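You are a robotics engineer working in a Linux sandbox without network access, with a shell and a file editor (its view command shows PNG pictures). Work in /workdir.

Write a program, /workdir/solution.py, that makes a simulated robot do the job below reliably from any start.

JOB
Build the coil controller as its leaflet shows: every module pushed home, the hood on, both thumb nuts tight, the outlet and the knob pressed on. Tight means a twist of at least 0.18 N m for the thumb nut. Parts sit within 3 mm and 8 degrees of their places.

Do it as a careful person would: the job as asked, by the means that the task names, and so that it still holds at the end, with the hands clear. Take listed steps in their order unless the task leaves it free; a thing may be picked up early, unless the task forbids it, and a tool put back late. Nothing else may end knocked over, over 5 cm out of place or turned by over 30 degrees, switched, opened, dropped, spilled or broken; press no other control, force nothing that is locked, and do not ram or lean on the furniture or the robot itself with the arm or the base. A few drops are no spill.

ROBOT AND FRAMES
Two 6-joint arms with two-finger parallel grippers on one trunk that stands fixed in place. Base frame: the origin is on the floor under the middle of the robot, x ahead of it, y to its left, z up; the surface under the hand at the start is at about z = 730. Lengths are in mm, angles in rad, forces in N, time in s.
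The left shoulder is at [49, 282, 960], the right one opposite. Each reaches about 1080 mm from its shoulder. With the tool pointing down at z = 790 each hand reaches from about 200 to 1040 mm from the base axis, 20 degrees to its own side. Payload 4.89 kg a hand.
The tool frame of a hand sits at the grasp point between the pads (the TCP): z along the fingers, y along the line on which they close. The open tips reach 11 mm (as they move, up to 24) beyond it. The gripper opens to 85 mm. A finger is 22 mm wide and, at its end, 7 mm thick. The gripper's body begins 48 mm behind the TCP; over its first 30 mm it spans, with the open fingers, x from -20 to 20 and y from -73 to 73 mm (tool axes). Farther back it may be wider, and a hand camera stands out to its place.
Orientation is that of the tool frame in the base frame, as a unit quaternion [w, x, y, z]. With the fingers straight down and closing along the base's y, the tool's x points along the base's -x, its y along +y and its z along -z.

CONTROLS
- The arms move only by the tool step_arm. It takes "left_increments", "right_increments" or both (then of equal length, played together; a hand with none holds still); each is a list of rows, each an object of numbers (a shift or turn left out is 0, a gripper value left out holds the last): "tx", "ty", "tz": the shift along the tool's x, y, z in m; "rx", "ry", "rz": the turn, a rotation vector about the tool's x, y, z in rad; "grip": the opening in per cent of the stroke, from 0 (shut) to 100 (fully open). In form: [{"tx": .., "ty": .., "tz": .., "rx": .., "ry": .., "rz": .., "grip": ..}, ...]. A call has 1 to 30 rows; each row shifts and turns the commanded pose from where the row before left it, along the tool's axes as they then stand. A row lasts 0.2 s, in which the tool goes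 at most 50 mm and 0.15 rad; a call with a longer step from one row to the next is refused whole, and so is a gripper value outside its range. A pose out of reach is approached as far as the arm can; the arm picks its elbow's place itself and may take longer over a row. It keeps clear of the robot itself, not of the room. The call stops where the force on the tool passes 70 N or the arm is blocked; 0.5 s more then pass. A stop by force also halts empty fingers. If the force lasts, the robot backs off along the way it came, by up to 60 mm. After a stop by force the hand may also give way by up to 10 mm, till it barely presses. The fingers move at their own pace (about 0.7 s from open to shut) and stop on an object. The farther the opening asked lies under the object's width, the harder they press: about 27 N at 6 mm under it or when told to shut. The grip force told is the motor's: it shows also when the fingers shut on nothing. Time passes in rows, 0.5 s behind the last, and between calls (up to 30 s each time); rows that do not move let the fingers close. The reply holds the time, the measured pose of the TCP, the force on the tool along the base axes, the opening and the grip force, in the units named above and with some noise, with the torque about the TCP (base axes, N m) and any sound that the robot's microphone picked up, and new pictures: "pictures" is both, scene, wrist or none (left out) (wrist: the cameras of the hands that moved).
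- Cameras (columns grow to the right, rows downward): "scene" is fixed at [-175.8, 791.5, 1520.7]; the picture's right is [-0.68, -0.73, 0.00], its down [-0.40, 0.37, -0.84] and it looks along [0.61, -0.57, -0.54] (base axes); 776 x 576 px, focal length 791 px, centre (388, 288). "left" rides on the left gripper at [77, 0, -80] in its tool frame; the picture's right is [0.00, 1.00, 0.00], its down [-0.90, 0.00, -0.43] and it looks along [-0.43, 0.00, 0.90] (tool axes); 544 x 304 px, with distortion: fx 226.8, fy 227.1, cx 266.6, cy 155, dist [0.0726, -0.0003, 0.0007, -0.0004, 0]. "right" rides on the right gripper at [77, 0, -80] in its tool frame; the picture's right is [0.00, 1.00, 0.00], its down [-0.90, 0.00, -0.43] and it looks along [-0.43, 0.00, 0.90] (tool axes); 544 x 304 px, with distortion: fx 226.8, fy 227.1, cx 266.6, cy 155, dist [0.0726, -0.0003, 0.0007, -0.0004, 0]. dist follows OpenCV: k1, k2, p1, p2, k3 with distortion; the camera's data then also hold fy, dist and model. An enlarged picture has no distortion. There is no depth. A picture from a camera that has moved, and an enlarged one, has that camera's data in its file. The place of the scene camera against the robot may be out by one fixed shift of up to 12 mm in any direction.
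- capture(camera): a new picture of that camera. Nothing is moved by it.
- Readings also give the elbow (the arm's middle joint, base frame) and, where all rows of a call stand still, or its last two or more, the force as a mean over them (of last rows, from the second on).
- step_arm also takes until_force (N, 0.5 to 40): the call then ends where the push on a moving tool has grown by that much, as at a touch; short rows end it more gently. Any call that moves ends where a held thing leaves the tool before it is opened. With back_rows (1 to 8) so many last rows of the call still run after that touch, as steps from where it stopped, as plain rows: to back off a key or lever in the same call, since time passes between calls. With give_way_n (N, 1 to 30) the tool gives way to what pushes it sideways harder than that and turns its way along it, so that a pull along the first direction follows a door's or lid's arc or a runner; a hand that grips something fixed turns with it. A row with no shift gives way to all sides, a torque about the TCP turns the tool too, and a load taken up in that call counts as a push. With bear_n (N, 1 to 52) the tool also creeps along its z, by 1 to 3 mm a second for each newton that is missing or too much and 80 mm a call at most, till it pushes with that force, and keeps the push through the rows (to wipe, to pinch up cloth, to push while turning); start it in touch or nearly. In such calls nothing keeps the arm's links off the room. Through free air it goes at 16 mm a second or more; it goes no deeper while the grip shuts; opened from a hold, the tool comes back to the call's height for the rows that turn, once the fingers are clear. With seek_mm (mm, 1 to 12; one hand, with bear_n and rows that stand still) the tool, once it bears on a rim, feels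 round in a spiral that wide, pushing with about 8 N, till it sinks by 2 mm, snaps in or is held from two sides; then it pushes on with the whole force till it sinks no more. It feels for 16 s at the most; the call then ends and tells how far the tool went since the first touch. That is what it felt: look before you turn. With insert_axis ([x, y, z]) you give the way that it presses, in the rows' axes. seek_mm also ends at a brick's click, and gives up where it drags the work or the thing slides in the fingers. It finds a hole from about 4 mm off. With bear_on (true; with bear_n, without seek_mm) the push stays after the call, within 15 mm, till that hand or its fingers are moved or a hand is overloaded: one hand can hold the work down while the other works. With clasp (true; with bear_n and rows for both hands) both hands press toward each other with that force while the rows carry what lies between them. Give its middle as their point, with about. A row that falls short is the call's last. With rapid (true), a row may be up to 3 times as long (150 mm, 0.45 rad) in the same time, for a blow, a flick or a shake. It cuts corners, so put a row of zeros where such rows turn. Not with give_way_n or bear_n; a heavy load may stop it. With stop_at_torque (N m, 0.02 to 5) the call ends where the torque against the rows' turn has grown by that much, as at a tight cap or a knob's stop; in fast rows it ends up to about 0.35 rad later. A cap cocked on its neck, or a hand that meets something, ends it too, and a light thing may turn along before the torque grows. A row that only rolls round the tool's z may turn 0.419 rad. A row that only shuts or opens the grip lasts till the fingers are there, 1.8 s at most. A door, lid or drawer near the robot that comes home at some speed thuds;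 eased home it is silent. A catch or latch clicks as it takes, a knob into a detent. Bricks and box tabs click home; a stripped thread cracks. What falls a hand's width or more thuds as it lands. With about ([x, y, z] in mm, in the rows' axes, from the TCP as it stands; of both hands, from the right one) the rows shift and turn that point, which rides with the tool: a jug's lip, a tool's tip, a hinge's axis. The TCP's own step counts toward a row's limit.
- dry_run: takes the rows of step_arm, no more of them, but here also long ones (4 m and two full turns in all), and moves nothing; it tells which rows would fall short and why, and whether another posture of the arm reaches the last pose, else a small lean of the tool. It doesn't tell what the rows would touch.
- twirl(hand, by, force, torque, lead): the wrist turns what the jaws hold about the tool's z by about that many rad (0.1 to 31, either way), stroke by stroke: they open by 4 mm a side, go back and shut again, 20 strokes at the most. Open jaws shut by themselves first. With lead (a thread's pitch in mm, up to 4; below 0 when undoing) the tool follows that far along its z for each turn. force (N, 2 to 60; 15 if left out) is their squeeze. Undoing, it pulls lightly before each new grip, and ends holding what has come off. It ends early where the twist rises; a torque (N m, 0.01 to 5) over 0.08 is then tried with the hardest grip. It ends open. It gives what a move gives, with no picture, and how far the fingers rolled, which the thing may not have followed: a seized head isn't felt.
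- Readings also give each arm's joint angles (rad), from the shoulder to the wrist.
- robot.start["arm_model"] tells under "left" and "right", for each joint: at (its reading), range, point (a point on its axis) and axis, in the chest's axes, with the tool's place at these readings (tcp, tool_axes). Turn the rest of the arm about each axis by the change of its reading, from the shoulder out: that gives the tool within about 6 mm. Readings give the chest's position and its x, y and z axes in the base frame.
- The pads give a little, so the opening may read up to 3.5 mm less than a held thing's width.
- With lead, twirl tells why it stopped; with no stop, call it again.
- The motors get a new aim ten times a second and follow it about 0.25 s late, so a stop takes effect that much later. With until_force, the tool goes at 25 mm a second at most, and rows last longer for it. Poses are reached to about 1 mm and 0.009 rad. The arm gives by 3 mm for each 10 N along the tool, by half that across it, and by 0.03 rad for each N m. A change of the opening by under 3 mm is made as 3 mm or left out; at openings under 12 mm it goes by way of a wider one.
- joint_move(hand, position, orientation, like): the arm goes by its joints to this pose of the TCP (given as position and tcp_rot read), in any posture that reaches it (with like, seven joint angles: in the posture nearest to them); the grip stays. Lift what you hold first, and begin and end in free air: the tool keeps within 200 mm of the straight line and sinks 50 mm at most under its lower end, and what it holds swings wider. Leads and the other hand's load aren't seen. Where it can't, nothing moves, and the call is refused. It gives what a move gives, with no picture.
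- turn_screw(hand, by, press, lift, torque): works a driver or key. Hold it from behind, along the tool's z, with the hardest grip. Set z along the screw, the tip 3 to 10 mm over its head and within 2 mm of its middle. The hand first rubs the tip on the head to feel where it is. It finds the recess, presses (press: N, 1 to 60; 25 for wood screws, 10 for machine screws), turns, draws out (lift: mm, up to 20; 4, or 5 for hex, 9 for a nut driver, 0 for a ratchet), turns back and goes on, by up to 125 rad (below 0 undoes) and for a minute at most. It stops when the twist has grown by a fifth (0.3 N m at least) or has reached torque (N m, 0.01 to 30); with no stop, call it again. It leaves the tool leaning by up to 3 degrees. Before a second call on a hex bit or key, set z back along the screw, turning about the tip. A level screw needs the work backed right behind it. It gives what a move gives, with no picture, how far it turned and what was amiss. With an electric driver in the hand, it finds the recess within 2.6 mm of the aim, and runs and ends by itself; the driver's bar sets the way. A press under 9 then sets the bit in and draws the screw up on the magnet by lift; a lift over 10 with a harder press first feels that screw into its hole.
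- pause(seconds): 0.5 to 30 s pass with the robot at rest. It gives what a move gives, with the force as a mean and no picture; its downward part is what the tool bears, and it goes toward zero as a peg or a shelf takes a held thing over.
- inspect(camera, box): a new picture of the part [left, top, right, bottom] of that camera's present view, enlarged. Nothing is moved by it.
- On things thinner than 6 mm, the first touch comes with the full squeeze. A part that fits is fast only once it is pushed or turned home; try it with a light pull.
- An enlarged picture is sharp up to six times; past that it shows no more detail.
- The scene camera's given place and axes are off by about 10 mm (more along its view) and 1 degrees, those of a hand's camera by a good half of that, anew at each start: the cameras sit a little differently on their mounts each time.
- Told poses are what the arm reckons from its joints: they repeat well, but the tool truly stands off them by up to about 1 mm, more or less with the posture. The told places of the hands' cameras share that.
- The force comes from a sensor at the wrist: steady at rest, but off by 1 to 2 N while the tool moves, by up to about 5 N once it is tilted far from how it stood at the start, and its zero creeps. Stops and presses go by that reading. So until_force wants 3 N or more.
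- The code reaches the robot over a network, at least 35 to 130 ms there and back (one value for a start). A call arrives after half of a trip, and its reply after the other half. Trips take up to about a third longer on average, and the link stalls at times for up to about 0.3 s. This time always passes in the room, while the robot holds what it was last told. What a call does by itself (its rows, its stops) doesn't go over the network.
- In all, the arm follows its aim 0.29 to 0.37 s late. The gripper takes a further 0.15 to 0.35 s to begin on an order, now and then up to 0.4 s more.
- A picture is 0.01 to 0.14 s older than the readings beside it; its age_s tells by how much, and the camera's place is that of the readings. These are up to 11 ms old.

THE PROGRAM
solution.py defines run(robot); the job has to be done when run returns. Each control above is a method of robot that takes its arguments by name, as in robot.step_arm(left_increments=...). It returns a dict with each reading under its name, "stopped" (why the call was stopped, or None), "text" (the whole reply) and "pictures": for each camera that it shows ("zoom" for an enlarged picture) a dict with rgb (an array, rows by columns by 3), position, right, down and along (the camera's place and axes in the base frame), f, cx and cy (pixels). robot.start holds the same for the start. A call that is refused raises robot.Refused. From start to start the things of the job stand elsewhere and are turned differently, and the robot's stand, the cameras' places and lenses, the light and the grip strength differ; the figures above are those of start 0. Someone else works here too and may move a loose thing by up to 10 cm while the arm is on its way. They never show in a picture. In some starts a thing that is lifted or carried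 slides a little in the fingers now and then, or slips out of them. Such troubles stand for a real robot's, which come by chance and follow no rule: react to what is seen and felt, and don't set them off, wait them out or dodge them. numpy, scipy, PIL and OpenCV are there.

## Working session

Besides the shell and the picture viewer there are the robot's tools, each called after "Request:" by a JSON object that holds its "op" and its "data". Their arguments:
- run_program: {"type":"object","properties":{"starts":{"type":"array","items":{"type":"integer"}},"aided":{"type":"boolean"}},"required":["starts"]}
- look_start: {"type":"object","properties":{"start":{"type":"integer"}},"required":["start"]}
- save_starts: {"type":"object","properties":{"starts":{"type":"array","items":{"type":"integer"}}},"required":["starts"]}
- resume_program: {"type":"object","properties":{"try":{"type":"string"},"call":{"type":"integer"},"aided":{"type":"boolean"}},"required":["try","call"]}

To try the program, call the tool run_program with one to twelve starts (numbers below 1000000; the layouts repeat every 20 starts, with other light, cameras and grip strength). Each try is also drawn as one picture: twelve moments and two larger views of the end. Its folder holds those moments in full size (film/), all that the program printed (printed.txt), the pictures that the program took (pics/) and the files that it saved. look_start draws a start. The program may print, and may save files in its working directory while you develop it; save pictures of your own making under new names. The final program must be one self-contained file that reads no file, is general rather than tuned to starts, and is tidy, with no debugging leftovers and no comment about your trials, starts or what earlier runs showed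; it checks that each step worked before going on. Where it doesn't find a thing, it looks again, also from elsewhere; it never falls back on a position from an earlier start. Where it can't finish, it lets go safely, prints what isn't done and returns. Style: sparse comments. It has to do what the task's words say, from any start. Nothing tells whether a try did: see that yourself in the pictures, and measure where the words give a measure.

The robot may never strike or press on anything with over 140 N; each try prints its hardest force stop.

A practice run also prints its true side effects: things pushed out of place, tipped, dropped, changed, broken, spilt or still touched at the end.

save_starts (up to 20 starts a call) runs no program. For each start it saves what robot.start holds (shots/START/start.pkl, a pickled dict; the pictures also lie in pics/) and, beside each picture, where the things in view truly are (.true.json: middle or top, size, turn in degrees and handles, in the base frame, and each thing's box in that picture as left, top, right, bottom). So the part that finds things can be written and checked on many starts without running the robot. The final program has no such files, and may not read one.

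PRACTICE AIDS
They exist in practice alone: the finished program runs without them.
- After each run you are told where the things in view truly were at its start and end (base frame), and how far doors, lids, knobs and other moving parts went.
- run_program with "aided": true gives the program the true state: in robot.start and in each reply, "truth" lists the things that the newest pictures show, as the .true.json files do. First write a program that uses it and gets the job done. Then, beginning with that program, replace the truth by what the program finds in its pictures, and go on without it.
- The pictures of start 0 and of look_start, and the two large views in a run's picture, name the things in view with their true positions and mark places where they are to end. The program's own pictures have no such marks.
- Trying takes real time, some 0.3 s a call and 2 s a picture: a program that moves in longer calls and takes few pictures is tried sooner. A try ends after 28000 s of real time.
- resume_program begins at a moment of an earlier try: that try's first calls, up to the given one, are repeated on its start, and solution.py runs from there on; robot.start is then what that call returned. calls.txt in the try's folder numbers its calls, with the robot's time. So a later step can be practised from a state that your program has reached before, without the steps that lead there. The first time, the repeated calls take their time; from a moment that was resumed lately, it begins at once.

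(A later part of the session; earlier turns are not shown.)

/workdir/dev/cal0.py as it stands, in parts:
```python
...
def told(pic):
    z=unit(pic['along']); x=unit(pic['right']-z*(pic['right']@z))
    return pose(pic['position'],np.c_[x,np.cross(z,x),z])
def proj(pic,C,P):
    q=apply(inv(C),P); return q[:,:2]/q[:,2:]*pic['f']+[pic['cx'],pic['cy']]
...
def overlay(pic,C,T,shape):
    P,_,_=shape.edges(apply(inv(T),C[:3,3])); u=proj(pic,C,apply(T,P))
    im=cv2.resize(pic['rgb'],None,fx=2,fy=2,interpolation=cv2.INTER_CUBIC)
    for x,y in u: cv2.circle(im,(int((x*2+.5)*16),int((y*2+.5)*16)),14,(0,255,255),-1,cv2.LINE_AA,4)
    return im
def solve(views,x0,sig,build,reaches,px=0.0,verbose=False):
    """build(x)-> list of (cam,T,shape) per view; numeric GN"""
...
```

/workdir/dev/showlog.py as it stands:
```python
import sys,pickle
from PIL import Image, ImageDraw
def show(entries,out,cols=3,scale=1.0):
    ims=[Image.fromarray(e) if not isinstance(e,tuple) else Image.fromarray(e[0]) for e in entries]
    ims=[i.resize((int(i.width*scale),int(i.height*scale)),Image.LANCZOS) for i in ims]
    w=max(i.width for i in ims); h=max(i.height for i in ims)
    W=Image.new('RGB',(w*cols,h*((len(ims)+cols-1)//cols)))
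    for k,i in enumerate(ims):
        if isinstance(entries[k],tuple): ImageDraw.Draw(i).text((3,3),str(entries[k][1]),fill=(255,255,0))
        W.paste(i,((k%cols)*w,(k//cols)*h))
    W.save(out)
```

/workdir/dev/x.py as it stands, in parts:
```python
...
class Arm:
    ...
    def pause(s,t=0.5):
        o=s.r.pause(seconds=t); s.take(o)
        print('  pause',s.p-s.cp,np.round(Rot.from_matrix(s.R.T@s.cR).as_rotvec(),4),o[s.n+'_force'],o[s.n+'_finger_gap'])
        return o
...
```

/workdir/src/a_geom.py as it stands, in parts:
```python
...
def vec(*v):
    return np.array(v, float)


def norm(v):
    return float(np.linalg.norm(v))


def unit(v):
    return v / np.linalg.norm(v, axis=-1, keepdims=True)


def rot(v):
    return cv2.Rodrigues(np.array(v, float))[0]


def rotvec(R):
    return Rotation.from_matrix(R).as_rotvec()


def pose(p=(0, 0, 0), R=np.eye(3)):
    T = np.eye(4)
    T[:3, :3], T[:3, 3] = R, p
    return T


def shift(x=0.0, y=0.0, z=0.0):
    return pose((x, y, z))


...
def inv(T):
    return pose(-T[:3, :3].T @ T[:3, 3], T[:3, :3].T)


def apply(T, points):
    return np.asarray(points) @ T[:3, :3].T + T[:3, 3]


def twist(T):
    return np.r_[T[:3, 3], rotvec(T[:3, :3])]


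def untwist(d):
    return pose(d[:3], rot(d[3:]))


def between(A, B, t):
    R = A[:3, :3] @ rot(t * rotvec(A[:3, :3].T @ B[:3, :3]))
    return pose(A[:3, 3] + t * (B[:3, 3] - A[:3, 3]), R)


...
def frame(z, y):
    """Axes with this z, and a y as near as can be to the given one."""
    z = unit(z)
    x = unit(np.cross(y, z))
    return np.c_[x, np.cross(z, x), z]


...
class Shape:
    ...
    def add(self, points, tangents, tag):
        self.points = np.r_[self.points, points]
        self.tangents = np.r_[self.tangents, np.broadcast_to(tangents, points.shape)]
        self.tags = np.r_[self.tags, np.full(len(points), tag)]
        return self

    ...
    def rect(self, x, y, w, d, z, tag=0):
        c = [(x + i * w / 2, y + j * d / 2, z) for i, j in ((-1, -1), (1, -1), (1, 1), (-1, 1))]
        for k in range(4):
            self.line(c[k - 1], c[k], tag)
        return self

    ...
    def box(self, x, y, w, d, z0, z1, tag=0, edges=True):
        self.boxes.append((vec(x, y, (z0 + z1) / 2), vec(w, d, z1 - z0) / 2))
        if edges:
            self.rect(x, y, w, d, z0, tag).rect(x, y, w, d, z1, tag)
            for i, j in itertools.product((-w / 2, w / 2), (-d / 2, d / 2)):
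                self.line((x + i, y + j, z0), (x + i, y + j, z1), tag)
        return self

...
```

View /tmp/a.png

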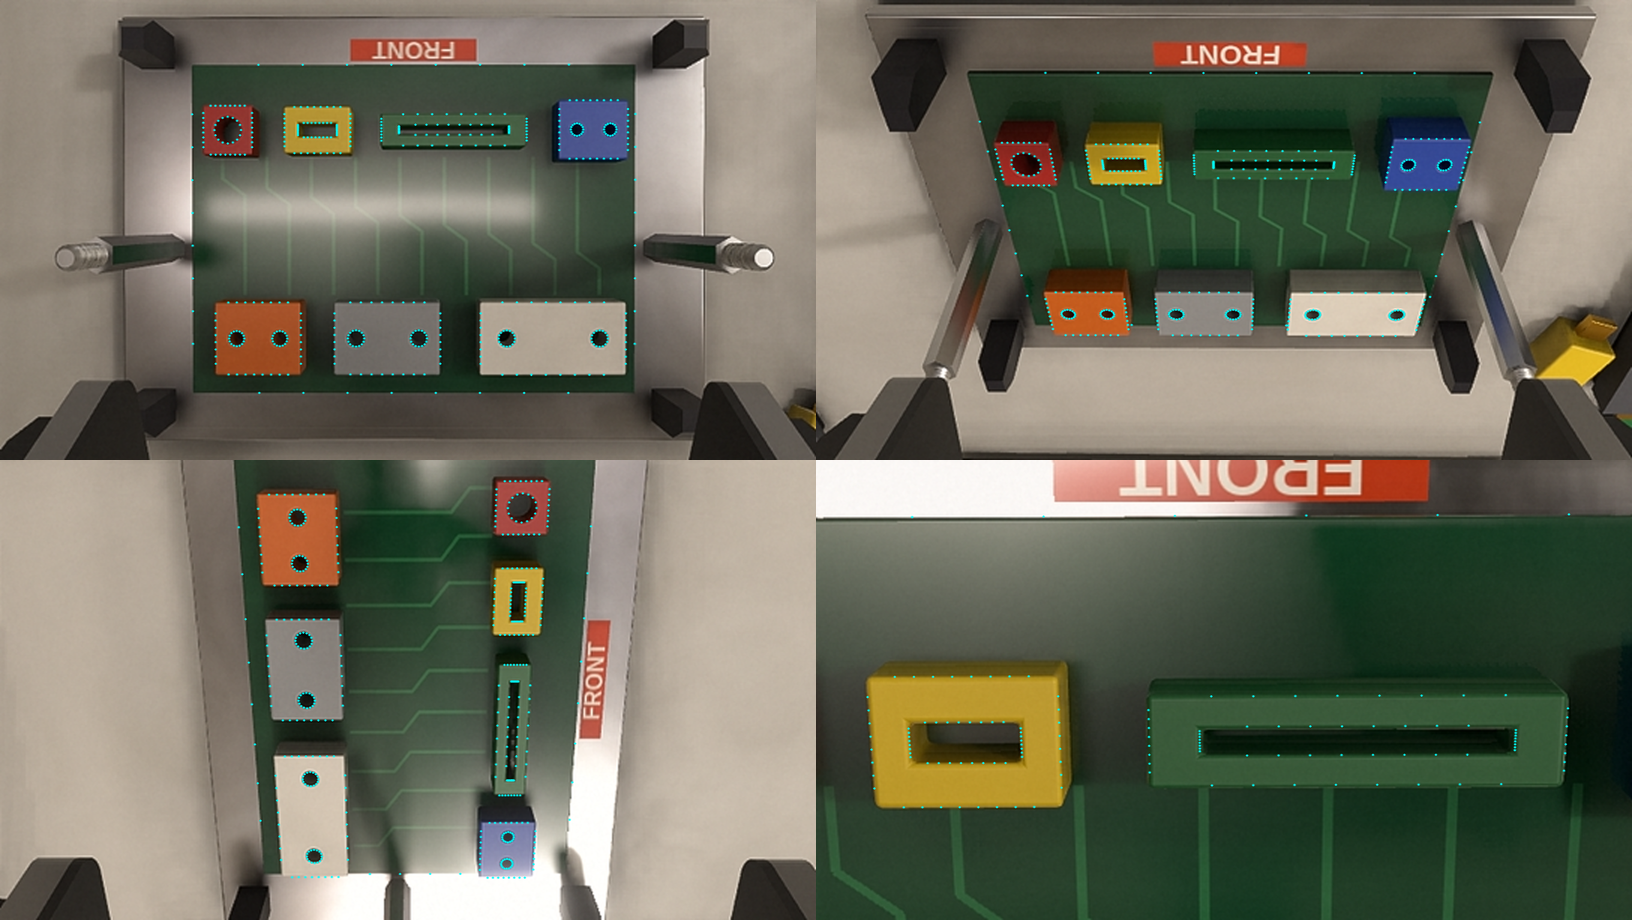

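```bash
cd /workdir; cat > dev/cal2.py <<'E'
import sys; sys.path.insert(0,'/workdir/dev')
from cal0 import *
from functools import lru_cache
M0=np.array([[0,1,0],[-.9022,0,-.4312],[-.4312,0,.9022]]).T
def cam(e):
    C=told(e['pic']); C[:3,3]=e['p']+C[:3,:3]@M0.T@vec(77,0,-80.5); return C
class S(Shape):
    def line(self,a,b,tag=0):
        a,b=vec(*a),vec(*b); t=np.linspace(.15,.85,8); return self.add(a+t[:,None]*(b-a),unit(b-a),tag)
    def ring(self,x,y,r,z,tag=0):
        a=np.linspace(0,2*np.pi,24,endpoint=False); c,s=np.cos(a),np.sin(a); return self.add(np.c_[x+r*c,y+r*s,z+0*a],np.c_[-s,c,0*a],tag)
    def cylinder(self,x,y,r,z0,z1,**k):
        super().cylinder(x,y,r,z0,z1,**k)
        if k.get('edges',True): a=self.sides[-1]; self.sides[-1]=(a[0],a[1],a[2],np.linspace(z0+1.2,z1-1.2,6),a[4])
        return self
def chassis():
    s=S().rect(0,0,140,104,9.6); zt=20.8
    for x,y,w,d in [(56,-30,14.7,14.7),(29,-30,19.8,13.8),(-12,-30,43.7,9.4),(-54,-30,20.6,17.6),(47,33,25.8,21.8),(8,33,31.8,21.8),(-42,33,43.8,21.8)]:
        s.box(x,y,w,d,9.6,zt,edges=False).rect(x,y,w,d,zt)
    s.ring(56,-30,4,zt).rect(29,-30,11.8,4.3,zt).rect(-12,-30,33.1,3,zt)
    for x,y,p,r in [(-54,-30,10,1.9),(47,33,13,2.3),(8,33,19,2.5),(-42,33,28,2.5)]:
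        s.ring(x-p/2,y,r,zt).ring(x+p/2,y,r,zt)
    return s
CH=chassis()
def calib(L,hand,c):
    es=[e for e in L if e['tag']=='chassis' and e['hand']==hand]
    T0=pose((*c,730),rot(-np.pi/2*Z))
    build=lambda x:[(cam(e)@untwist(x[:6]),T0@untwist(x[6:]),CH) for e in es]
    x=solve([e['pic'] for e in es],np.zeros(12),[5,5,5,.02,.02,.02,3,3,.1,0,0,.01],build,[16,16,12,10,7,5,3,2])
    print(hand,x); return untwist(x[:6]),T0@untwist(x[6:])
A=pickle.load(open('/workdir/runs/005_start4/log.pkl','rb'));B=pickle.load(open('/workdir/runs/005_start5/log.pkl','rb'))
def fitgeo(sets,G,mk,name,reaches=(14,10,8,6,4,3,2),psig=(2,2,2,.05,.05,.05)):
    """sets: list of (entries,E,T0)"""
    names=list(G); n=len(sets)
    shp=lru_cache(4)(lambda t: mk(**dict(zip(names,t))))
    def build(x):
        s=shp(tuple(x[6*n:]))
        return [(cam(e)@E,T0@untwist(x[6*k:6*k+6]),s) for k,(es,E,T0) in enumerate(sets) for e in es]
    views=[e['pic'] for es,_,_ in sets for e in es]
    x=np.r_[np.zeros(6*n),[G[k][0] for k in names]]
    x=solve(views,x,np.r_[list(psig)*n,np.zeros(len(G))],build,reaches[:3])
    x=solve(views,x,np.r_[list(psig)*n,[G[k][1] for k in names]],build,reaches)
    print(name,{k:round(float(v),2) for k,v in zip(names,x[6*n:])},[twist(T0@untwist(x[6*k:6*k+6]))[:3].round(1).tolist() for k,(_,_,T0) in enumerate(sets)])
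    return [overlay(v,*b) for v,b in zip(views,build(x))]
def sel(L,n): return [e for e in L if e['tag']==n]
def up(x,y,z,yaw): return pose((x,y,z),rot(np.radians(yaw)*Z))
def lying(c,pinhead,h,roll=0):
    d=vec(np.cos(np.radians(pinhead)),np.sin(np.radians(pinhead)),0)
    R=frame(-d,Z)@rot(roll*Z); return pose(vec(*c)+d*(h/2-4.5),R)
if __name__=='__main__':
    EA,_=calib(A,'left',(658,80)); EB,_=calib(B,'left',(708,30)); RA,_=calib(A,'right',(658,80)); RB,_=calib(B,'right',(708,30))
    pickle.dump((EA,EB,RA,RB),open('/tmp/E.pkl','wb'))
    def twopin(w,d,h,p,r,l): return S().box(0,0,w,d,0,h).cylinder(-p/2,0,r,-l,0,rims=(1,0)).cylinder(p/2,0,r,-l,0,rims=(1,0))
    ims=[]
    ims+=fitgeo([(sel(A,'power module'),EA,up(608,375,746,-90))],dict(w=(48,1),d=(28,1),h=(31,1),p=(28,0),r=(2,0),l=(9,0)),twopin,'power')[:1]
    ims+=fitgeo([(sel(A,'heat sink'),EA,lying((543,230,743),2,32))],dict(w=(34,1),d=(26,1),h=(32,1),p=(19,1),r=(2,1),l=(9,1)),twopin,'sink')[::3]
    ims+=fitgeo([(sel(A,'relay'),EA,up(728,305,746,-90)),(sel(B,'relay'),EB,lying((851,207,742),172,30))],dict(w=(26,1),d=(24,1),h=(30,1),p=(13,1),r=(2,1),l=(9,1)),twopin,'relay')[4:5]
    def probe(w,d,h,tw,td,l): return S().box(0,0,w,d,0,h).box(0,0,tw,td,-l,0)
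    ims+=fitgeo([(sel(A,'probe module'),EA,lying((727,211,737),160,26))],dict(w=(20,1),d=(15,1),h=(26,1),tw=(11,1),td=(3.5,1),l=(9,1)),probe,'probe')[1:2]
    def card(w,d,h,tw,td,l,cw,cd,z0,z1,kx,kw,kd,k0,k1):
        s=S().box(0,0,w,d,0,h).box(0,0,tw,td,-l,0).box(0,0,cw,cd,z0,z1)
        for x in (-kx,0,kx): s.box(x,0,kw,kd,k0,k1)
        return s
    ims+=fitgeo([(sel(A,'control card'),EA,lying((787,261,736),181,33))],dict(w=(46,1),d=(2,.3),h=(33,1),tw=(32,1),td=(2,.3),l=(9,1),cw=(26,1),cd=(12,.5),z0=(14,1),z1=(31,1),kx=(14,1),kw=(8,1),kd=(5,1),k0=(4,1),k1=(10,1)),card,'card')[::2]
    def fuse(r,h,pr,l): return S().cylinder(0,0,r,0,h).cylinder(0,0,pr,-l,0,rims=(1,0))
    ims+=fitgeo([(sel(A,'plug-in fuse'),EA,lying((672,435,737),190,22))],dict(r=(7.5,1),h=(22,1),pr=(3.5,1),l=(9,1)),fuse,'fuse')[::3]
    def cap(r,h,tr): return S().cylinder(0,0,r,0,h).ring(0,0,tr,h)
    ims+=fitgeo([(sel(A,'capacitor'),EA,up(668,385,746,0))],dict(r=(10,1),h=(30,1),tr=(8.7,1)),cap,'cap')[1:2]
    show([i[:,180:908] for i in ims],'/tmp/a.png',4,0.55)
E
time python3 dev/cal2.py
```

```text
left [-0.769  0.769  3.01   0.001 -0.004  0.003 -0.224  0.032  0.084  0.     0.    -0.005]
left [ 5.414  1.763  4.809 -0.001 -0.008  0.005 -0.31  -0.296  0.146  0.     0.    -0.006]
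right [-0.27   2.566  7.429  0.003 -0.005  0.007 -0.404 -0.601  0.172  0.     0.    -0.006]
right [-0.36   2.576  8.792  0.006  0.018 -0.005 -0.072  0.01   0.28   0.     0.    -0.001]
power {'w': 47.68, 'd': 27.66, 'h': 29.81, 'p': 28.0, 'r': 2.0, 'l': 9.0} [[608.0, 375.0, 746.4]]
sink {'w': 31.41, 'd': 26.29, 'h': 31.43, 'p': 18.98, 'r': 2.12, 'l': 8.9} [[554.9, 230.7, 742.7]]
relay {'w': 25.94, 'd': 23.8, 'h': 29.46, 'p': 12.94, 'r': 0.66, 'l': 8.42} [[727.9, 305.2, 745.2], [839.7, 209.3, 743.4]]
probe {'w': 19.54, 'd': 14.21, 'h': 25.86, 'tw': 10.79, 'td': 3.6, 'l': 8.73} [[719.1, 214.4, 737.0]]
card {'w': 45.75, 'd': 2.14, 'h': 33.21, 'tw': 31.68, 'td': 2.11, 'l': 8.59, 'cw': 25.57, 'cd': 11.73, 'z0': 14.43, 'z1': 30.95, 'kx': 13.94, 'kw': 7.99, 'kd': 5.05, 'k0': 4.05, 'k1': 10.25} [[775.1, 261.4, 735.5]]
fuse {'r': 7.32, 'h': 21.21, 'pr': 2.81, 'l': 9.0} [[665.2, 434.6, 737.1]]
cap {'r': 8.41, 'h': 31.72, 'tr': 8.41} [[667.7, 385.4, 744.2]]
real	0m3.929s
user	0m3.887s
sys	0m0.225s
```

View /tmp/a.png

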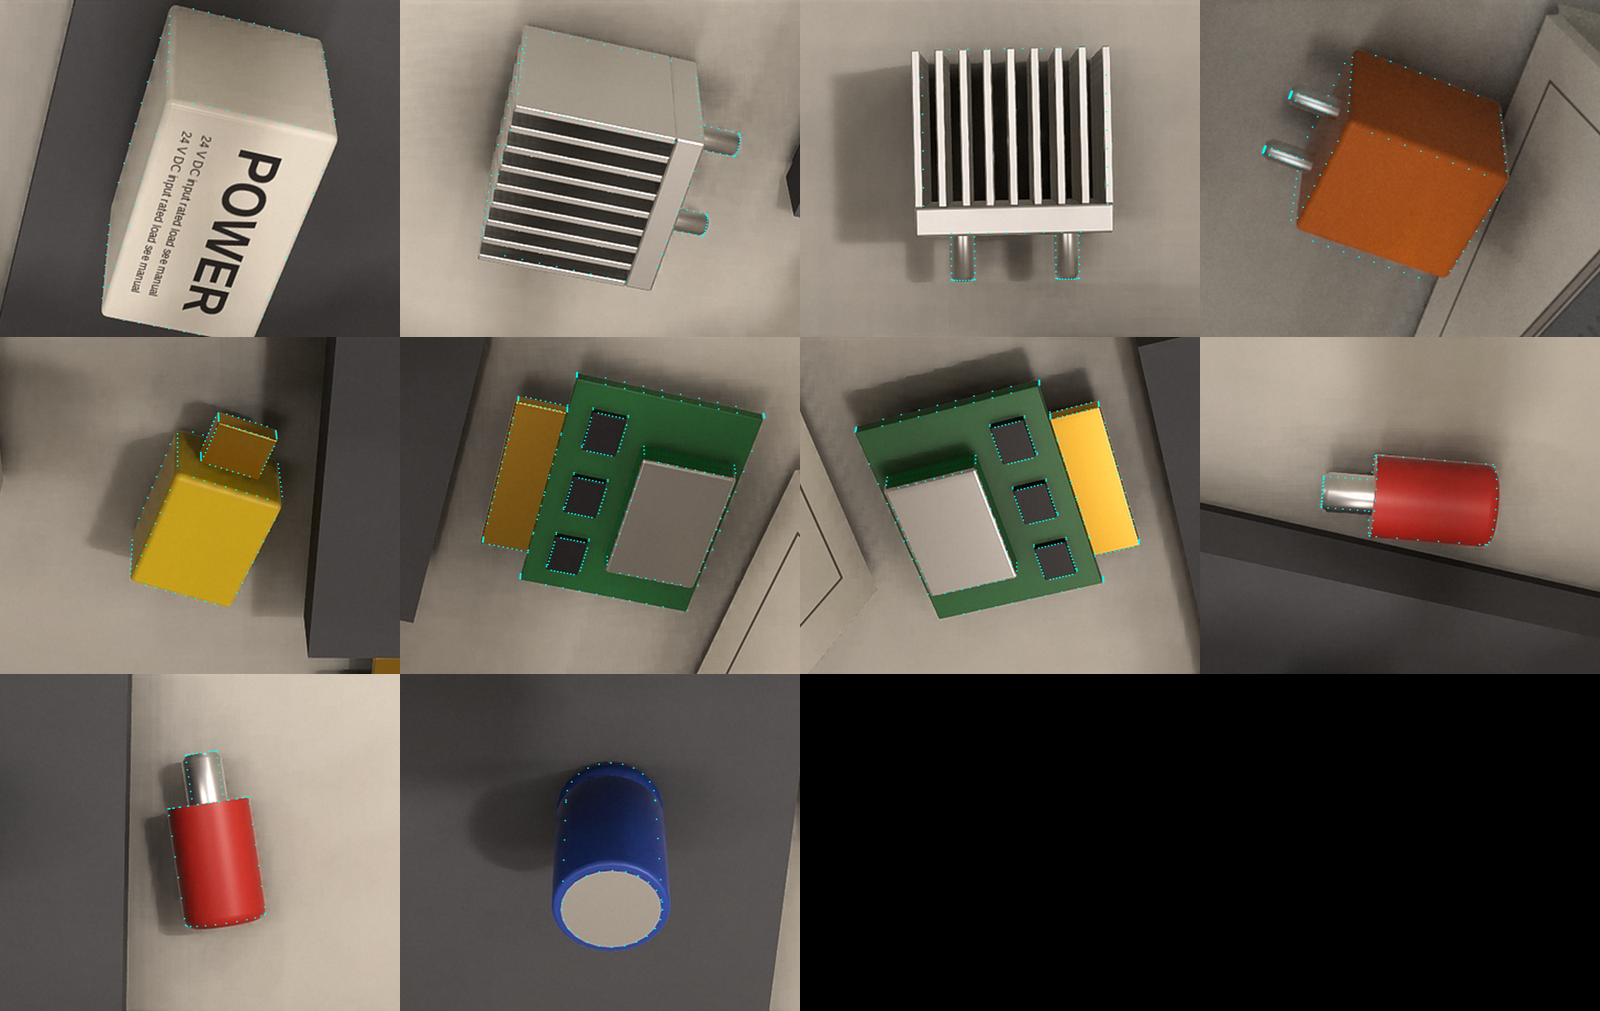

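```bash
cd /workdir; cat > dev/y.py <<'E'
import sys,pickle,time; sys.path.insert(0,'/workdir/src')
from a_geom import *
np.set_printoptions(suppress=True,precision=3,linewidth=170)
DOWN=np.diag([-1.,1,-1])
def down(p,yaw=0,tilt=0): return pose(p,rot(yaw*Z)@rot(tilt*Y)@DOWN)
LOG=[]; F=open('log.txt','w')
def log(*a): print(*a,file=F,flush=True)
def save(): pickle.dump(LOG,open('log.pkl','wb'))
class Arm:
    def __init__(s,robot,name):
        s.r=robot; s.n=name; s.take(robot.start); s.aim=s.T.copy()
    def take(s,o):
        s.o=o; q=o[s.n+'_tcp_rot']; s.T=pose(o[s.n+'_position'],Rotation.from_quat([*q[1:],q[0]]).as_matrix())
        s.f=np.array(o[s.n+'_force']); s.gap=o[s.n+'_finger_gap']; return o
    def rows(s,A,B,step=45):
        d=twist(inv(A)@B); n=int(max(1,np.ceil(norm(d[:3])/step),np.ceil(norm(d[3:])/0.14)))
        out=[]
        for i in range(n):
            d=twist(inv(between(A,B,i/n))@between(A,B,(i+1)/n)); d[:3]/=1000
            out.append(dict(zip(('tx','ty','tz','rx','ry','rz'),map(float,d))))
        return out
    def go(s,*way,grip=None,still=0,step=45,rel=False,**kw):
        A=s.aim if rel else s.T; rows=[]
        for B in way: rows+=s.rows(A,B,step); A=B
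        if grip is not None: rows[0]['grip']=grip/85*100
        rows+=[{'tx':0.}]*still
        for k in range(0,len(rows),30):
            o=s.take(s.r.step_arm(**{s.n+'_increments':rows[k:k+30]},**kw))
            if o['stopped']: break
        s.aim=A
        log(s.n,'go',A[:3,3].round(1),'err',s.T[:3,3]-A[:3,3],rotvec(s.T[:3,:3]@A[:3,:3].T)*1000,o['stopped'],o['time_s'],s.f,s.gap)
        return o
    def fine(s,T,n=1):
        for k in range(n): s.go(T,still=2)
    def grip(s,g):
        o=s.take(s.r.step_arm(**{s.n+'_increments':[{'grip':g/85*100},{'tx':0.},{'tx':0.}]}))
        log(s.n,'grip',g,'->',s.gap,o[s.n+'_gripper_force'],s.f,s.T[:3,3],o['time_s']); return o
    def zoom(s,target,width,tag=''):
        C=s.T@pose((77,0,-80.5),np.array([[0,1,0],[-.9022,0,-.4312],[-.4312,0,.9022]]).T)
        q=apply(inv(C),np.array(target,float)); u=q[:2]/q[2]; u=u*(1+0.0726*u@u)*226.8+[266.6,155]
        w=width/np.linalg.norm(q)*226.8/2; h=w*304/544
        box=[max(0,u[0]-w),max(0,u[1]-h),min(544,u[0]+w),min(304,u[1]+h)]
        o=s.r.inspect(camera=s.n,box=[int(round(b)) for b in box])
        LOG.append(dict(tag=tag,hand=s.n,p=s.T[:3,3],R=s.T[:3,:3],gap=s.gap,q=s.o[s.n+'_joint angles'],pic=o['pictures']['zoom'],box=box,truth=o.get('truth'),o={k:v for k,v in s.o.items() if k not in('pictures','truth')}))
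        return o
def extra(o): return [l for l in o['text'].split('\n') if not l.startswith(('left_','right_','chest','time_s','left joints','right joints'))]
E
cat > solution.py <<'E'
import sys; sys.path.insert(0,'/workdir/dev')
from y import *
def run(robot):
    t0=time.time()
    L=Arm(robot,'left'); R=Arm(robot,'right')
    # tip length against the gap
    L.go(down((450,200,790)),still=2)
    for g in (85,70,55,40,28,15,0):
        L.grip(g)
        L.go(down((450,200,730)),until_force=4,step=3)
        o=L.take(robot.pause(seconds=0.5)); log('  TIP',g,L.gap,L.T[2,3]-730,L.f, extra(o))
        L.go(down((450,200,765)))
    # fine steps
    T=down((625,136,830),np.pi/2)
    L.go(down((450,200,850)),T@shift(z=-40),T,still=2)
    for k in range(4): L.fine(T)
    for d in (0.3,0.6,0.9,0.6,0.3,0): L.go(shift(x=d)@T,still=2,rel=True)
    for d in (0.3,0.6,0.9,0.6,0.3,0): L.go(shift(y=d)@T,still=2,rel=True)
    for d in (10,20,30,40,30,20): L.go(shift(z=-d)@T,still=2,rel=True)
    # the gripper seen from the other hand
    P=vec(480,0,950)
    L.go(down((500,136,950),0),down(P+[0,60,0],0),still=2)
    R.go(down((480,-330,1000),0),pose((480,-140,930),frame(vec(0,1,0),vec(1,0,0))@rot(np.pi*Z)@rot(0.44*Y)),still=2)
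    for yaw in (0,np.pi/2):
        L.go(down(P+[0,60,0],yaw),still=2)
        for g in (85,50,25,0):
            L.grip(g); R.take(L.o); R.zoom(P+[0,60,50],330,'gripper'); 
            if yaw==0: L.zoom(apply(L.T,(0,0,10)),190,'fingers')
    save(); log(time.time()-t0)
E
```

```text
(no output)
```

Request:
{"op": "run_program", "data": {"starts": [4]}}

```text
start 4: the program ran to its end; ended at 109 s after 76 calls; force stops 0; side effects: none; picture: runs/006_start4/film.png
truly, at the start (base frame, mm): controller hood middle [726.0, -270.0, 778.0], turned -5.0 degrees; power module middle [608.0, 375.0, 757.0], turned -90.0 degrees; heat sink middle [543.0, 230.0, 743.0], turned -88.0 degrees; relay middle [728.0, 305.0, 756.0], turned -90.0 degrees; capacitor middle [668.0, 385.0, 756.0], turned -90.0 degrees; control card middle [787.0, 261.0, 736.0], turned -89.0 degrees; probe module middle [727.0, 211.0, 737.0], turned 70.0 degrees; plug-in fuse middle [672.0, 435.0, 737.0], turned 10.0 degrees; thumb nut middle [589.0, -128.0, 743.0], turned 89.0 degrees; thumb nut middle [588.0, -174.0, 743.0], turned 89.0 degrees; coil outlet middle [587.0, -222.0, 745.0], turned -91.0 degrees; heat knob middle [586.0, -270.0, 744.0], turned -91.0 degrees; hood mat middle [672.0, -202.0, 734.0], turned -91.0 degrees; module block middle [668.0, 325.0, 738.0], turned -90.0 degrees; controller chassis middle [658.0, 80.0, 770.0], turned -90.0 degrees; teal t-shirt middle [701.0, -482.0, 774.0], its own corners (two of the hem, then the upper outer ends) [[693.0, -388.0, 733.0], [720.0, -492.0, 732.0], [572.0, -401.0, 742.0], [760.0, -413.0, 731.0]], the middle of its top edge [669.0, -592.0, 734.0], 12% lying open
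truly, at the end (base frame, mm): controller hood middle [726.0, -270.0, 778.0], turned -5.0 degrees; power module middle [608.0, 375.0, 757.0], turned -90.0 degrees; heat sink middle [543.0, 230.0, 743.0], turned -88.0 degrees; relay middle [728.0, 305.0, 756.0], turned -90.0 degrees; capacitor middle [668.0, 385.0, 756.0], turned -90.0 degrees; control card middle [787.0, 261.0, 736.0], turned -89.0 degrees; probe module middle [727.0, 211.0, 737.0], turned 70.0 degrees; plug-in fuse middle [672.0, 435.0, 737.0], turned 10.0 degrees; thumb nut middle [589.0, -128.0, 743.0], turned 89.0 degrees; thumb nut middle [588.0, -174.0, 743.0], turned 89.0 degrees; coil outlet middle [587.0, -222.0, 745.0], turned -91.0 degrees; heat knob middle [586.0, -270.0, 744.0], turned -91.0 degrees; controller chassis middle [658.0, 80.0, 770.0], turned -90.0 degrees; hood mat middle [672.0, -202.0, 734.0], turned -91.0 degrees; module block middle [668.0, 325.0, 738.0], turned -90.0 degrees; teal t-shirt middle [701.0, -482.0, 774.0], its own corners (two of the hem, then the upper outer ends) [[693.0, -388.0, 733.0], [720.0, -492.0, 732.0], [572.0, -401.0, 742.0], [760.0, -413.0, 731.0]], the middle of its top edge [669.0, -592.0, 734.0], 12% lying open
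```

```bash
cd /workdir; D=$(ls -d runs/* | tail -1); echo $D; grep -E 'TIP' $D/log.txt; tail -n +30 $D/log.txt | cut -c1-150; python3 - <<E
import sys,pickle; sys.path.insert(0,'dev')
from showlog import show
A=pickle.load(open('$D/log.pkl','rb'))
show([e['pic']['rgb'] for e in A],'/tmp/a.png',3)
E
```

```text
runs/006_start4
  TIP 85 85.2 10.100000000000023 [ 0.1  0.1 -0.1] []
  TIP 70 70.5 15.799999999999955 [ 0.2 -0.1  0.4] []
  TIP 55 55.2 19.399999999999977 [-0.2 -0.2 -0.2] []
  TIP 40 40.4 22.0 [-0.5 -0.2  0. ] []
  TIP 28 28.3 23.200000000000045 [-0.3 -0.3  0. ] []
  TIP 15 15.2 23.799999999999955 [0.  0.4 0. ] []
  TIP 0 0.0 23.799999999999955 [-0.2 -0.3  0.1] []
left go [625. 136. 830.] err [ 0.   0.1 -0.4] [0.    2.829 0.   ] None 49.0 [-0.3 -0.2 -0.3] 0.0
left go [625. 136. 830.] err [ 0.   0.2 -0.3] [0.    2.829 0.   ] None 50.3 [-0.3 -0.3 -0.2] 0.0
left go [625. 136. 830.] err [0.  0.1 0.9] [-2.829 -5.658  0.   ] None 51.6 [-0.1  0.  -0.1] 0.0
left go [625. 136. 830.] err [ 0.1  0.  -0.6] [0.    2.829 0.   ] None 52.9 [-0.5  0.4 -0.2] 0.0
left go [625. 136. 830.] err [ 0.1  0.  -0.5] [0.    2.829 0.   ] None 54.2 [-0.5  0.3 -0.2] 0.0
left go [625.3 136.  830. ] err [-0.2  0.  -0.5] [-1.414  4.243  0.   ] None 55.5 [-0.5  0.1 -0.2] 0.0
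left go [625.6 136.  830. ] err [-0.5  0.  -0.5] [-1.414  4.243  0.   ] None 56.8 [-0.4  0.1 -0.1] 0.0
left go [625.9 136.  830. ] err [-0.1 -0.1 -0.2] [0.    2.829 0.   ] None 58.1 [-0.5  0.1  0.2] 0.0
left go [625.6 136.  830. ] err [ 0.3 -0.1 -0.2] [0.    2.829 0.   ] None 59.4 [-0.1  0.2  0.1] 0.0
left go [625.3 136.  830. ] err [-0.3  0.3 -0.3] [-1.414  4.243  0.   ] None 60.7 [-0.3  0.  -0.2] 0.0
left go [625. 136. 830.] err [ 0.   0.3 -0.3] [0.    2.829 0.   ] None 62.0 [ 0.  -0.5 -0.3] 0.0
left go [625.  136.3 830. ] err [ 0.   0.  -0.3] [0.    2.829 0.   ] None 63.3 [-0.3  0.  -0.4] 0.0
left go [625.  136.6 830. ] err [ 0.  -0.3 -0.3] [-1.414  4.243  0.   ] None 64.6 [-0.3 -0.2 -0.5] 0.0
left go [625.  136.9 830. ] err [ 0.  -0.7 -0.3] [-1.414  4.243  0.   ] None 66.0 [-0.1 -0.3 -0.3] 0.0
left go [625.  136.6 830. ] err [ 0.  -0.4 -0.3] [-1.414  4.243  0.   ] None 67.3 [-0.1 -0.1 -0.4] 0.0
left go [625.  136.3 830. ] err [ 0.  -0.1 -0.3] [0.    2.829 0.   ] None 68.6 [-0.1 -0.2 -0.3] 0.0
left go [625. 136. 830.] err [ 0.   0.3 -0.3] [0.    2.829 0.   ] None 69.9 [-0.2  0.1 -0.2] 0.0
left go [625. 136. 820.] err [0.2 0.  0.3] [-1.414  4.243  0.   ] None 71.2 [-0.3 -0.1 -0.4] 0.0
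left go [625. 136. 810.] err [ 0.2  0.  -0.4] [-1.414  4.243  0.   ] None 72.5 [-0.3  0.4  0. ] 0.0
left go [625. 136. 800.] err [-0.1 -0.1  0.3] [0.    2.829 0.   ] None 73.8 [-0.8 -0.4 -0.2] 0.0
left go [625. 136. 790.] err [0.1 0.2 0. ] [0.    2.829 0.   ] None 75.1 [-0.4 -0.3 -0.1] 0.0
left go [625. 136. 800.] err [0.  0.  0.2] [0.    2.829 0.   ] None 76.4 [ 0.1  0.3 -0.6] 0.0
left go [625. 136. 810.] err [-0.3 -0.1  0.3] [-1.414  4.243  0.   ] None 77.7 [-0.6 -0.2 -0.1] 0.0
left go [480.  60. 950.] err [-0.6 -0.4 -1.3] [ 8. -6. -2.] None 81.6 [-0.5  0.1 -0.3] 0.0
right go [ 480. -140.  930.] err [-0.1  0.3  0.1] [-1.458 -1.951  0.436] None 86.5 [ 3.  -1.   1.4] 85.2
left go [480.  60. 950.] err [ 0.8  0.1 -0.1] [-4.  0.  0.] None 87.9 [-0.4 -0.1 -0.7] 0.0
left grip 85 -> 84.8 0.1 [-0.2  0.2 -0.6] [480.8  60.2 949.9] 90.2
left grip 50 -> 50.1 0.1 [-0.5  0.2 -0.7] [480.8  60.1 949.9] 92.4
left grip 25 -> 24.8 0.2 [-0.5  0.3 -0.7] [480.8  60.2 949.9] 94.4
left grip 0 -> 0.0 29.8 [-0.4  0.1 -0.5] [480.8  60.2 949.9] 96.6
left go [480.  60. 950.] err [-0.3 -0.4  0. ] [ 0.     0.    -1.413] None 100.4 [-0.2  0.2 -0.6] 0.0
left grip 85 -> 85.2 0.1 [-0.2 -0.4 -0.4] [479.7  59.6 950. ] 102.7
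left grip 50 -> 50.4 0.0 [-0.4 -0.1 -0.2] [479.7  59.6 950. ] 104.7
left grip 25 -> 25.2 0.1 [-0.2 -0.5  0. ] [479.7  59.6 950. ] 106.8
left grip 0 -> 0.0 27.4 [-0.2  0.1 -0.3] [479.7  59.6 950. ] 108.6
67.67417621612549
```

View /tmp/a.png

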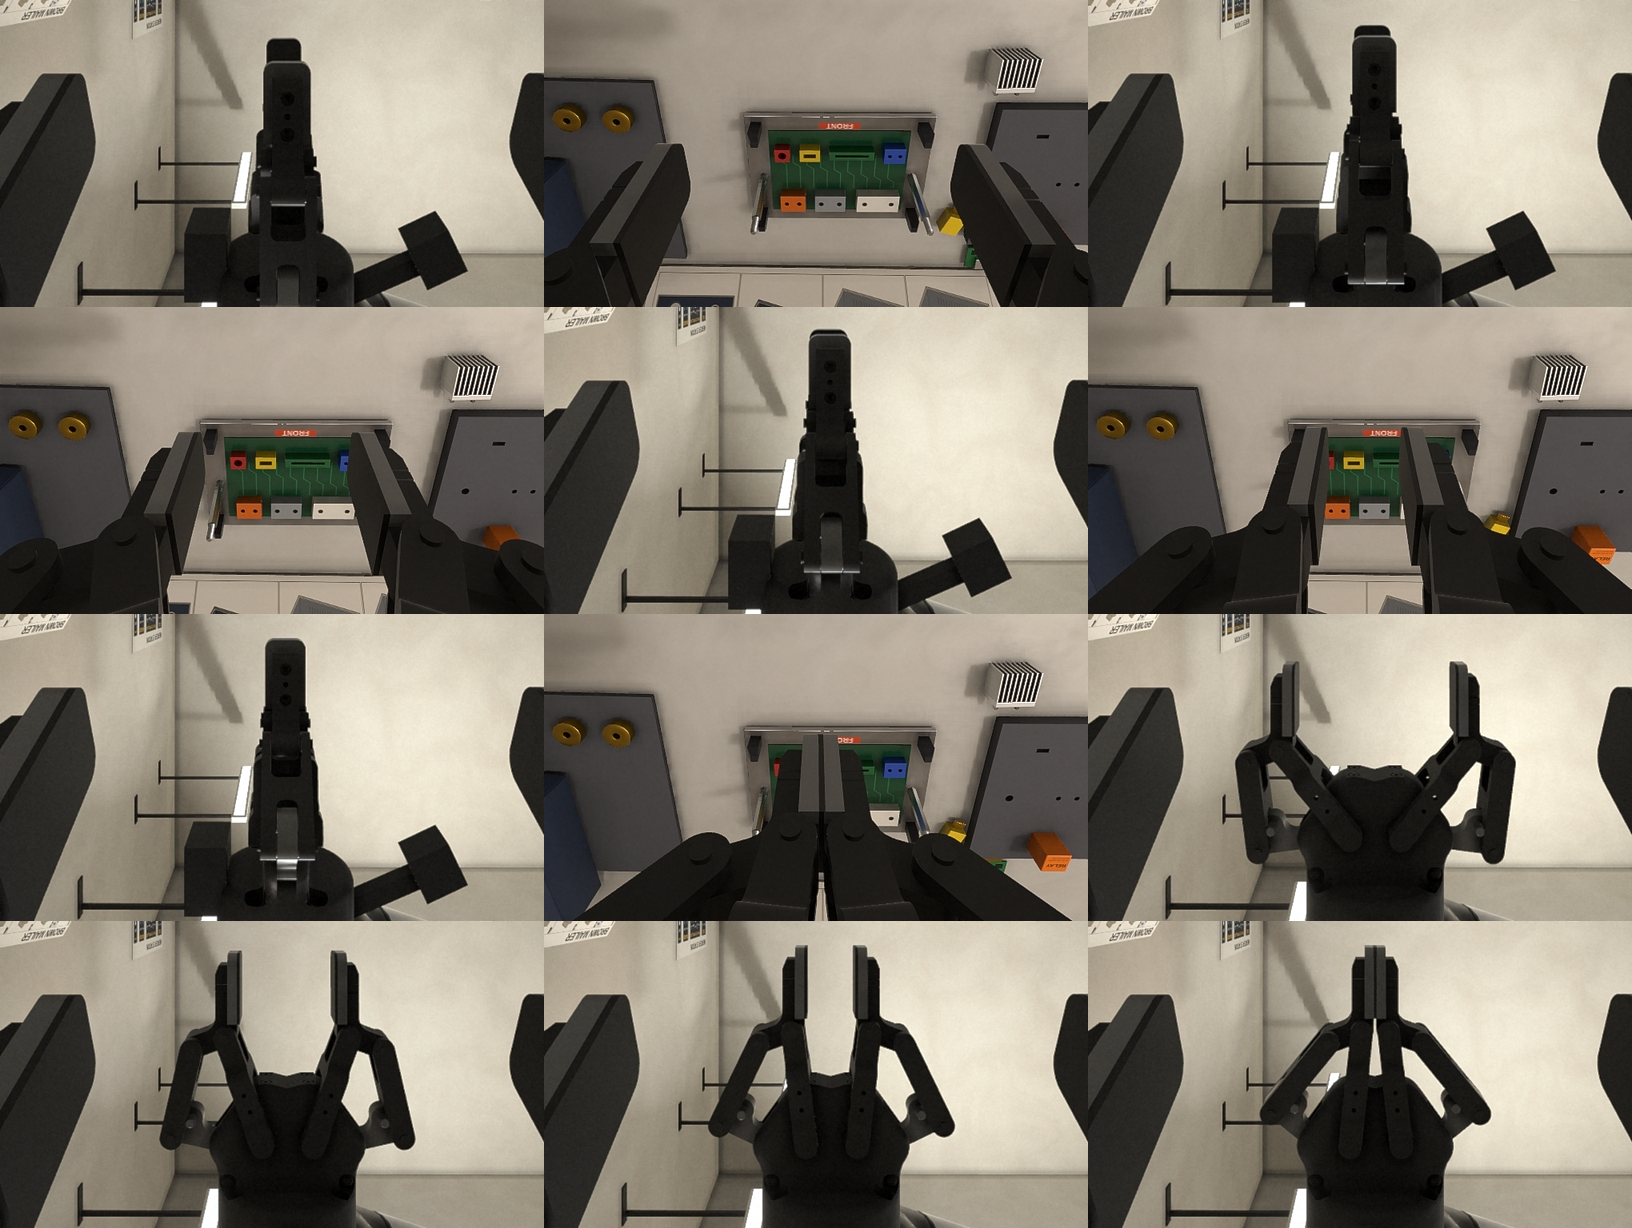

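```bash
cd /workdir; cat > dev/grip_geo.py <<'E'
import sys; sys.path.insert(0,'/workdir/dev')
from cal2 import *
EA,EB,RA,RB=pickle.load(open('/tmp/E.pkl','rb'))
L=[e for e in pickle.load(open('runs/006_start4/log.pkl','rb')) if e['tag']=='gripper']
ims=[]
for i,ax in ((2,0),(4,1),(6,1)):
    e=L[i]; C=cam(e)@RA; q=e['o']['left_tcp_rot']; T=pose(e['o']['left_position'],Rotation.from_quat([*q[1:],q[0]]).as_matrix())
    s=3; a,z=np.meshgrid(np.arange(-90 if ax else -70,90 if ax else 120,1/s),np.arange(-130,35,1/s))
    P=np.zeros(a.shape+(3,)); P[...,ax]=a; P[...,2]=z
    if ax==1: P[...,0]=5*np.sign(apply(inv(T),C[:3,3])[0])
    u=proj(e['pic'],C,apply(T,P.reshape(-1,3))).reshape(a.shape+(2,)).astype(np.float32)
    im=cv2.remap((255*(e['pic']['rgb']/255.)**0.55).astype(np.uint8),u[...,0],u[...,1],cv2.INTER_CUBIC)
    for v in range(-120,130,10):
        x=int((v-a[0,0])*s); y=int((v-z[0,0])*s)
        o=im.copy(); cv2.line(o,(x,0),(x,600),(0,255,255),1); cv2.line(o,(0,y),(700,y),(0,255,255),1); im=cv2.addWeighted(im,.75,o,.25,0)
        if v%20==0: cv2.putText(im,str(v),(x-8,485),0,.35,(255,0,0)); cv2.putText(im,str(v),(0,y+3),0,.35,(255,0,0))
    ims.append(im)
show(ims,'/tmp/a.png',3)
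E
python3 dev/grip_geo.py
```

```text
(no output)
```

View /tmp/a.png

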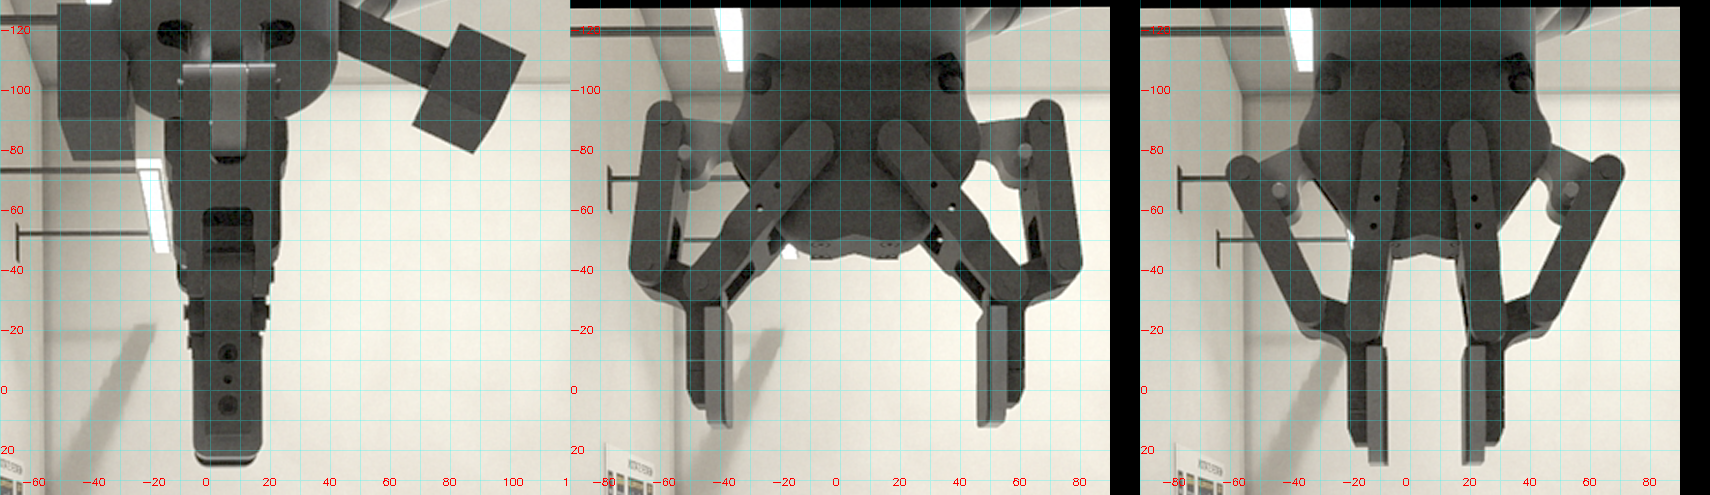

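```bash
cd /workdir; cat > solution.py <<'E'
import sys; sys.path.insert(0,'/workdir/dev')
from y import *
def run(robot):
    L=Arm(robot,'left'); R=Arm(robot,'right')
    def job(src,dst,h,w,offs):
        zt=h-16+23.5   # TCP above the module's base
        L.go(down((*src,746+zt+40),np.pi/2),grip=w+14,still=2)
        L.go(down((*src,746+zt),np.pi/2),still=2,step=15); L.fine(L.aim)
        L.grip(0); G=inv(L.T)@pose((*src,746))
        L.go(down((*src,746+zt+20),np.pi/2),step=5,still=2)
        L.go(down((*src,860),np.pi/2),down((*dst,860),np.pi/2),still=2)
        L.zoom(apply(L.T,(0,0,25)),110,'held')
        for ox,oy in offs:
            T=pose((dst[0]+ox,dst[1]+oy,751))@inv(G); T[:3,:3]=down((0,0,0),np.pi/2)[:3,:3]
            L.go(shift(z=13)@T,still=2); L.fine(L.aim)
            o=L.go(shift(z=-1)@T,until_force=4,step=1.5,rel=True)
            log('  TOUCH',ox,oy,'base z',apply(L.T@G,(0,0,0))-[*dst,751],L.f,o['left_moment'],extra(o))
            if (ox,oy)!=offs[-1]: L.go(shift(z=13)@T,step=5,still=2)
        for f in (6,10,15,20,25,30):
            o=L.take(robot.step_arm(left_increments=[{'tx':0.}]*8,bear_n=f))
            log('  BEAR',f,apply(L.T@G,(0,0,0))-[*dst,751],L.f,L.gap,extra(o))
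        L.grip(w+10); L.zoom(apply(L.T,(0,0,25)),110,'seated')
        L.go(down((*dst,860),np.pi/2),still=2)
        L.zoom((*dst,770),110,'seated')
    job((608,375),(691,122),31,28,[(0,2),(0,1.5),(0,1),(1.5,0),(1,0),(0,0.5),(0,0)])
    job((668,385),(628,134),30,20,[(0,1.5),(0,1),(1,0),(0,0.5),(0,0)])
    save()
E
```

```text
(no output)
```

Request:
{"op": "run_program", "data": {"starts": [4]}}

```text
start 4: the program ran to its end; ended at 126 s after 80 calls; force stops 0; side effects: none; picture: runs/007_start4/film.png
truly, at the start (base frame, mm): controller hood middle [726.0, -270.0, 778.0], turned -5.0 degrees; power module middle [608.0, 375.0, 757.0], turned -90.0 degrees; heat sink middle [543.0, 230.0, 743.0], turned -88.0 degrees; relay middle [728.0, 305.0, 756.0], turned -90.0 degrees; capacitor middle [668.0, 385.0, 756.0], turned -90.0 degrees; control card middle [787.0, 261.0, 736.0], turned -89.0 degrees; probe module middle [727.0, 211.0, 737.0], turned 70.0 degrees; plug-in fuse middle [672.0, 435.0, 737.0], turned 10.0 degrees; thumb nut middle [589.0, -128.0, 743.0], turned 89.0 degrees; thumb nut middle [588.0, -174.0, 743.0], turned 89.0 degrees; coil outlet middle [587.0, -222.0, 745.0], turned -91.0 degrees; heat knob middle [586.0, -270.0, 744.0], turned -91.0 degrees; hood mat middle [672.0, -202.0, 734.0], turned -91.0 degrees; module block middle [668.0, 325.0, 738.0], turned -90.0 degrees; controller chassis middle [658.0, 80.0, 770.0], turned -90.0 degrees; teal t-shirt middle [701.0, -482.0, 774.0], its own corners (two of the hem, then the upper outer ends) [[693.0, -388.0, 733.0], [720.0, -492.0, 732.0], [572.0, -401.0, 742.0], [760.0, -413.0, 731.0]], the middle of its top edge [669.0, -592.0, 734.0], 12%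 lying open
truly, at the end (base frame, mm): controller hood middle [726.0, -270.0, 778.0], turned -5.0 degrees; power module middle [691.0, 122.0, 763.0], turned -90.0 degrees; heat sink middle [543.0, 230.0, 743.0], turned -88.0 degrees; relay middle [728.0, 305.0, 756.0], turned -90.0 degrees; capacitor middle [628.0, 134.0, 763.0], turned -90.0 degrees; control card middle [787.0, 261.0, 736.0], turned -89.0 degrees; probe module middle [727.0, 211.0, 737.0], turned 70.0 degrees; plug-in fuse middle [672.0, 435.0, 737.0], turned 10.0 degrees; thumb nut middle [589.0, -128.0, 743.0], turned 89.0 degrees; thumb nut middle [588.0, -174.0, 743.0], turned 89.0 degrees; coil outlet middle [587.0, -222.0, 745.0], turned -91.0 degrees; heat knob middle [586.0, -270.0, 744.0], turned -91.0 degrees; controller chassis middle [658.0, 80.0, 770.0], turned -90.0 degrees; module block middle [668.0, 325.0, 738.0], turned -90.0 degrees; controller leaflet middle [912.0, 64.0, 863.0], turned -91.0 degrees; hood mat middle [672.0, -202.0, 734.0], turned -91.0 degrees
```

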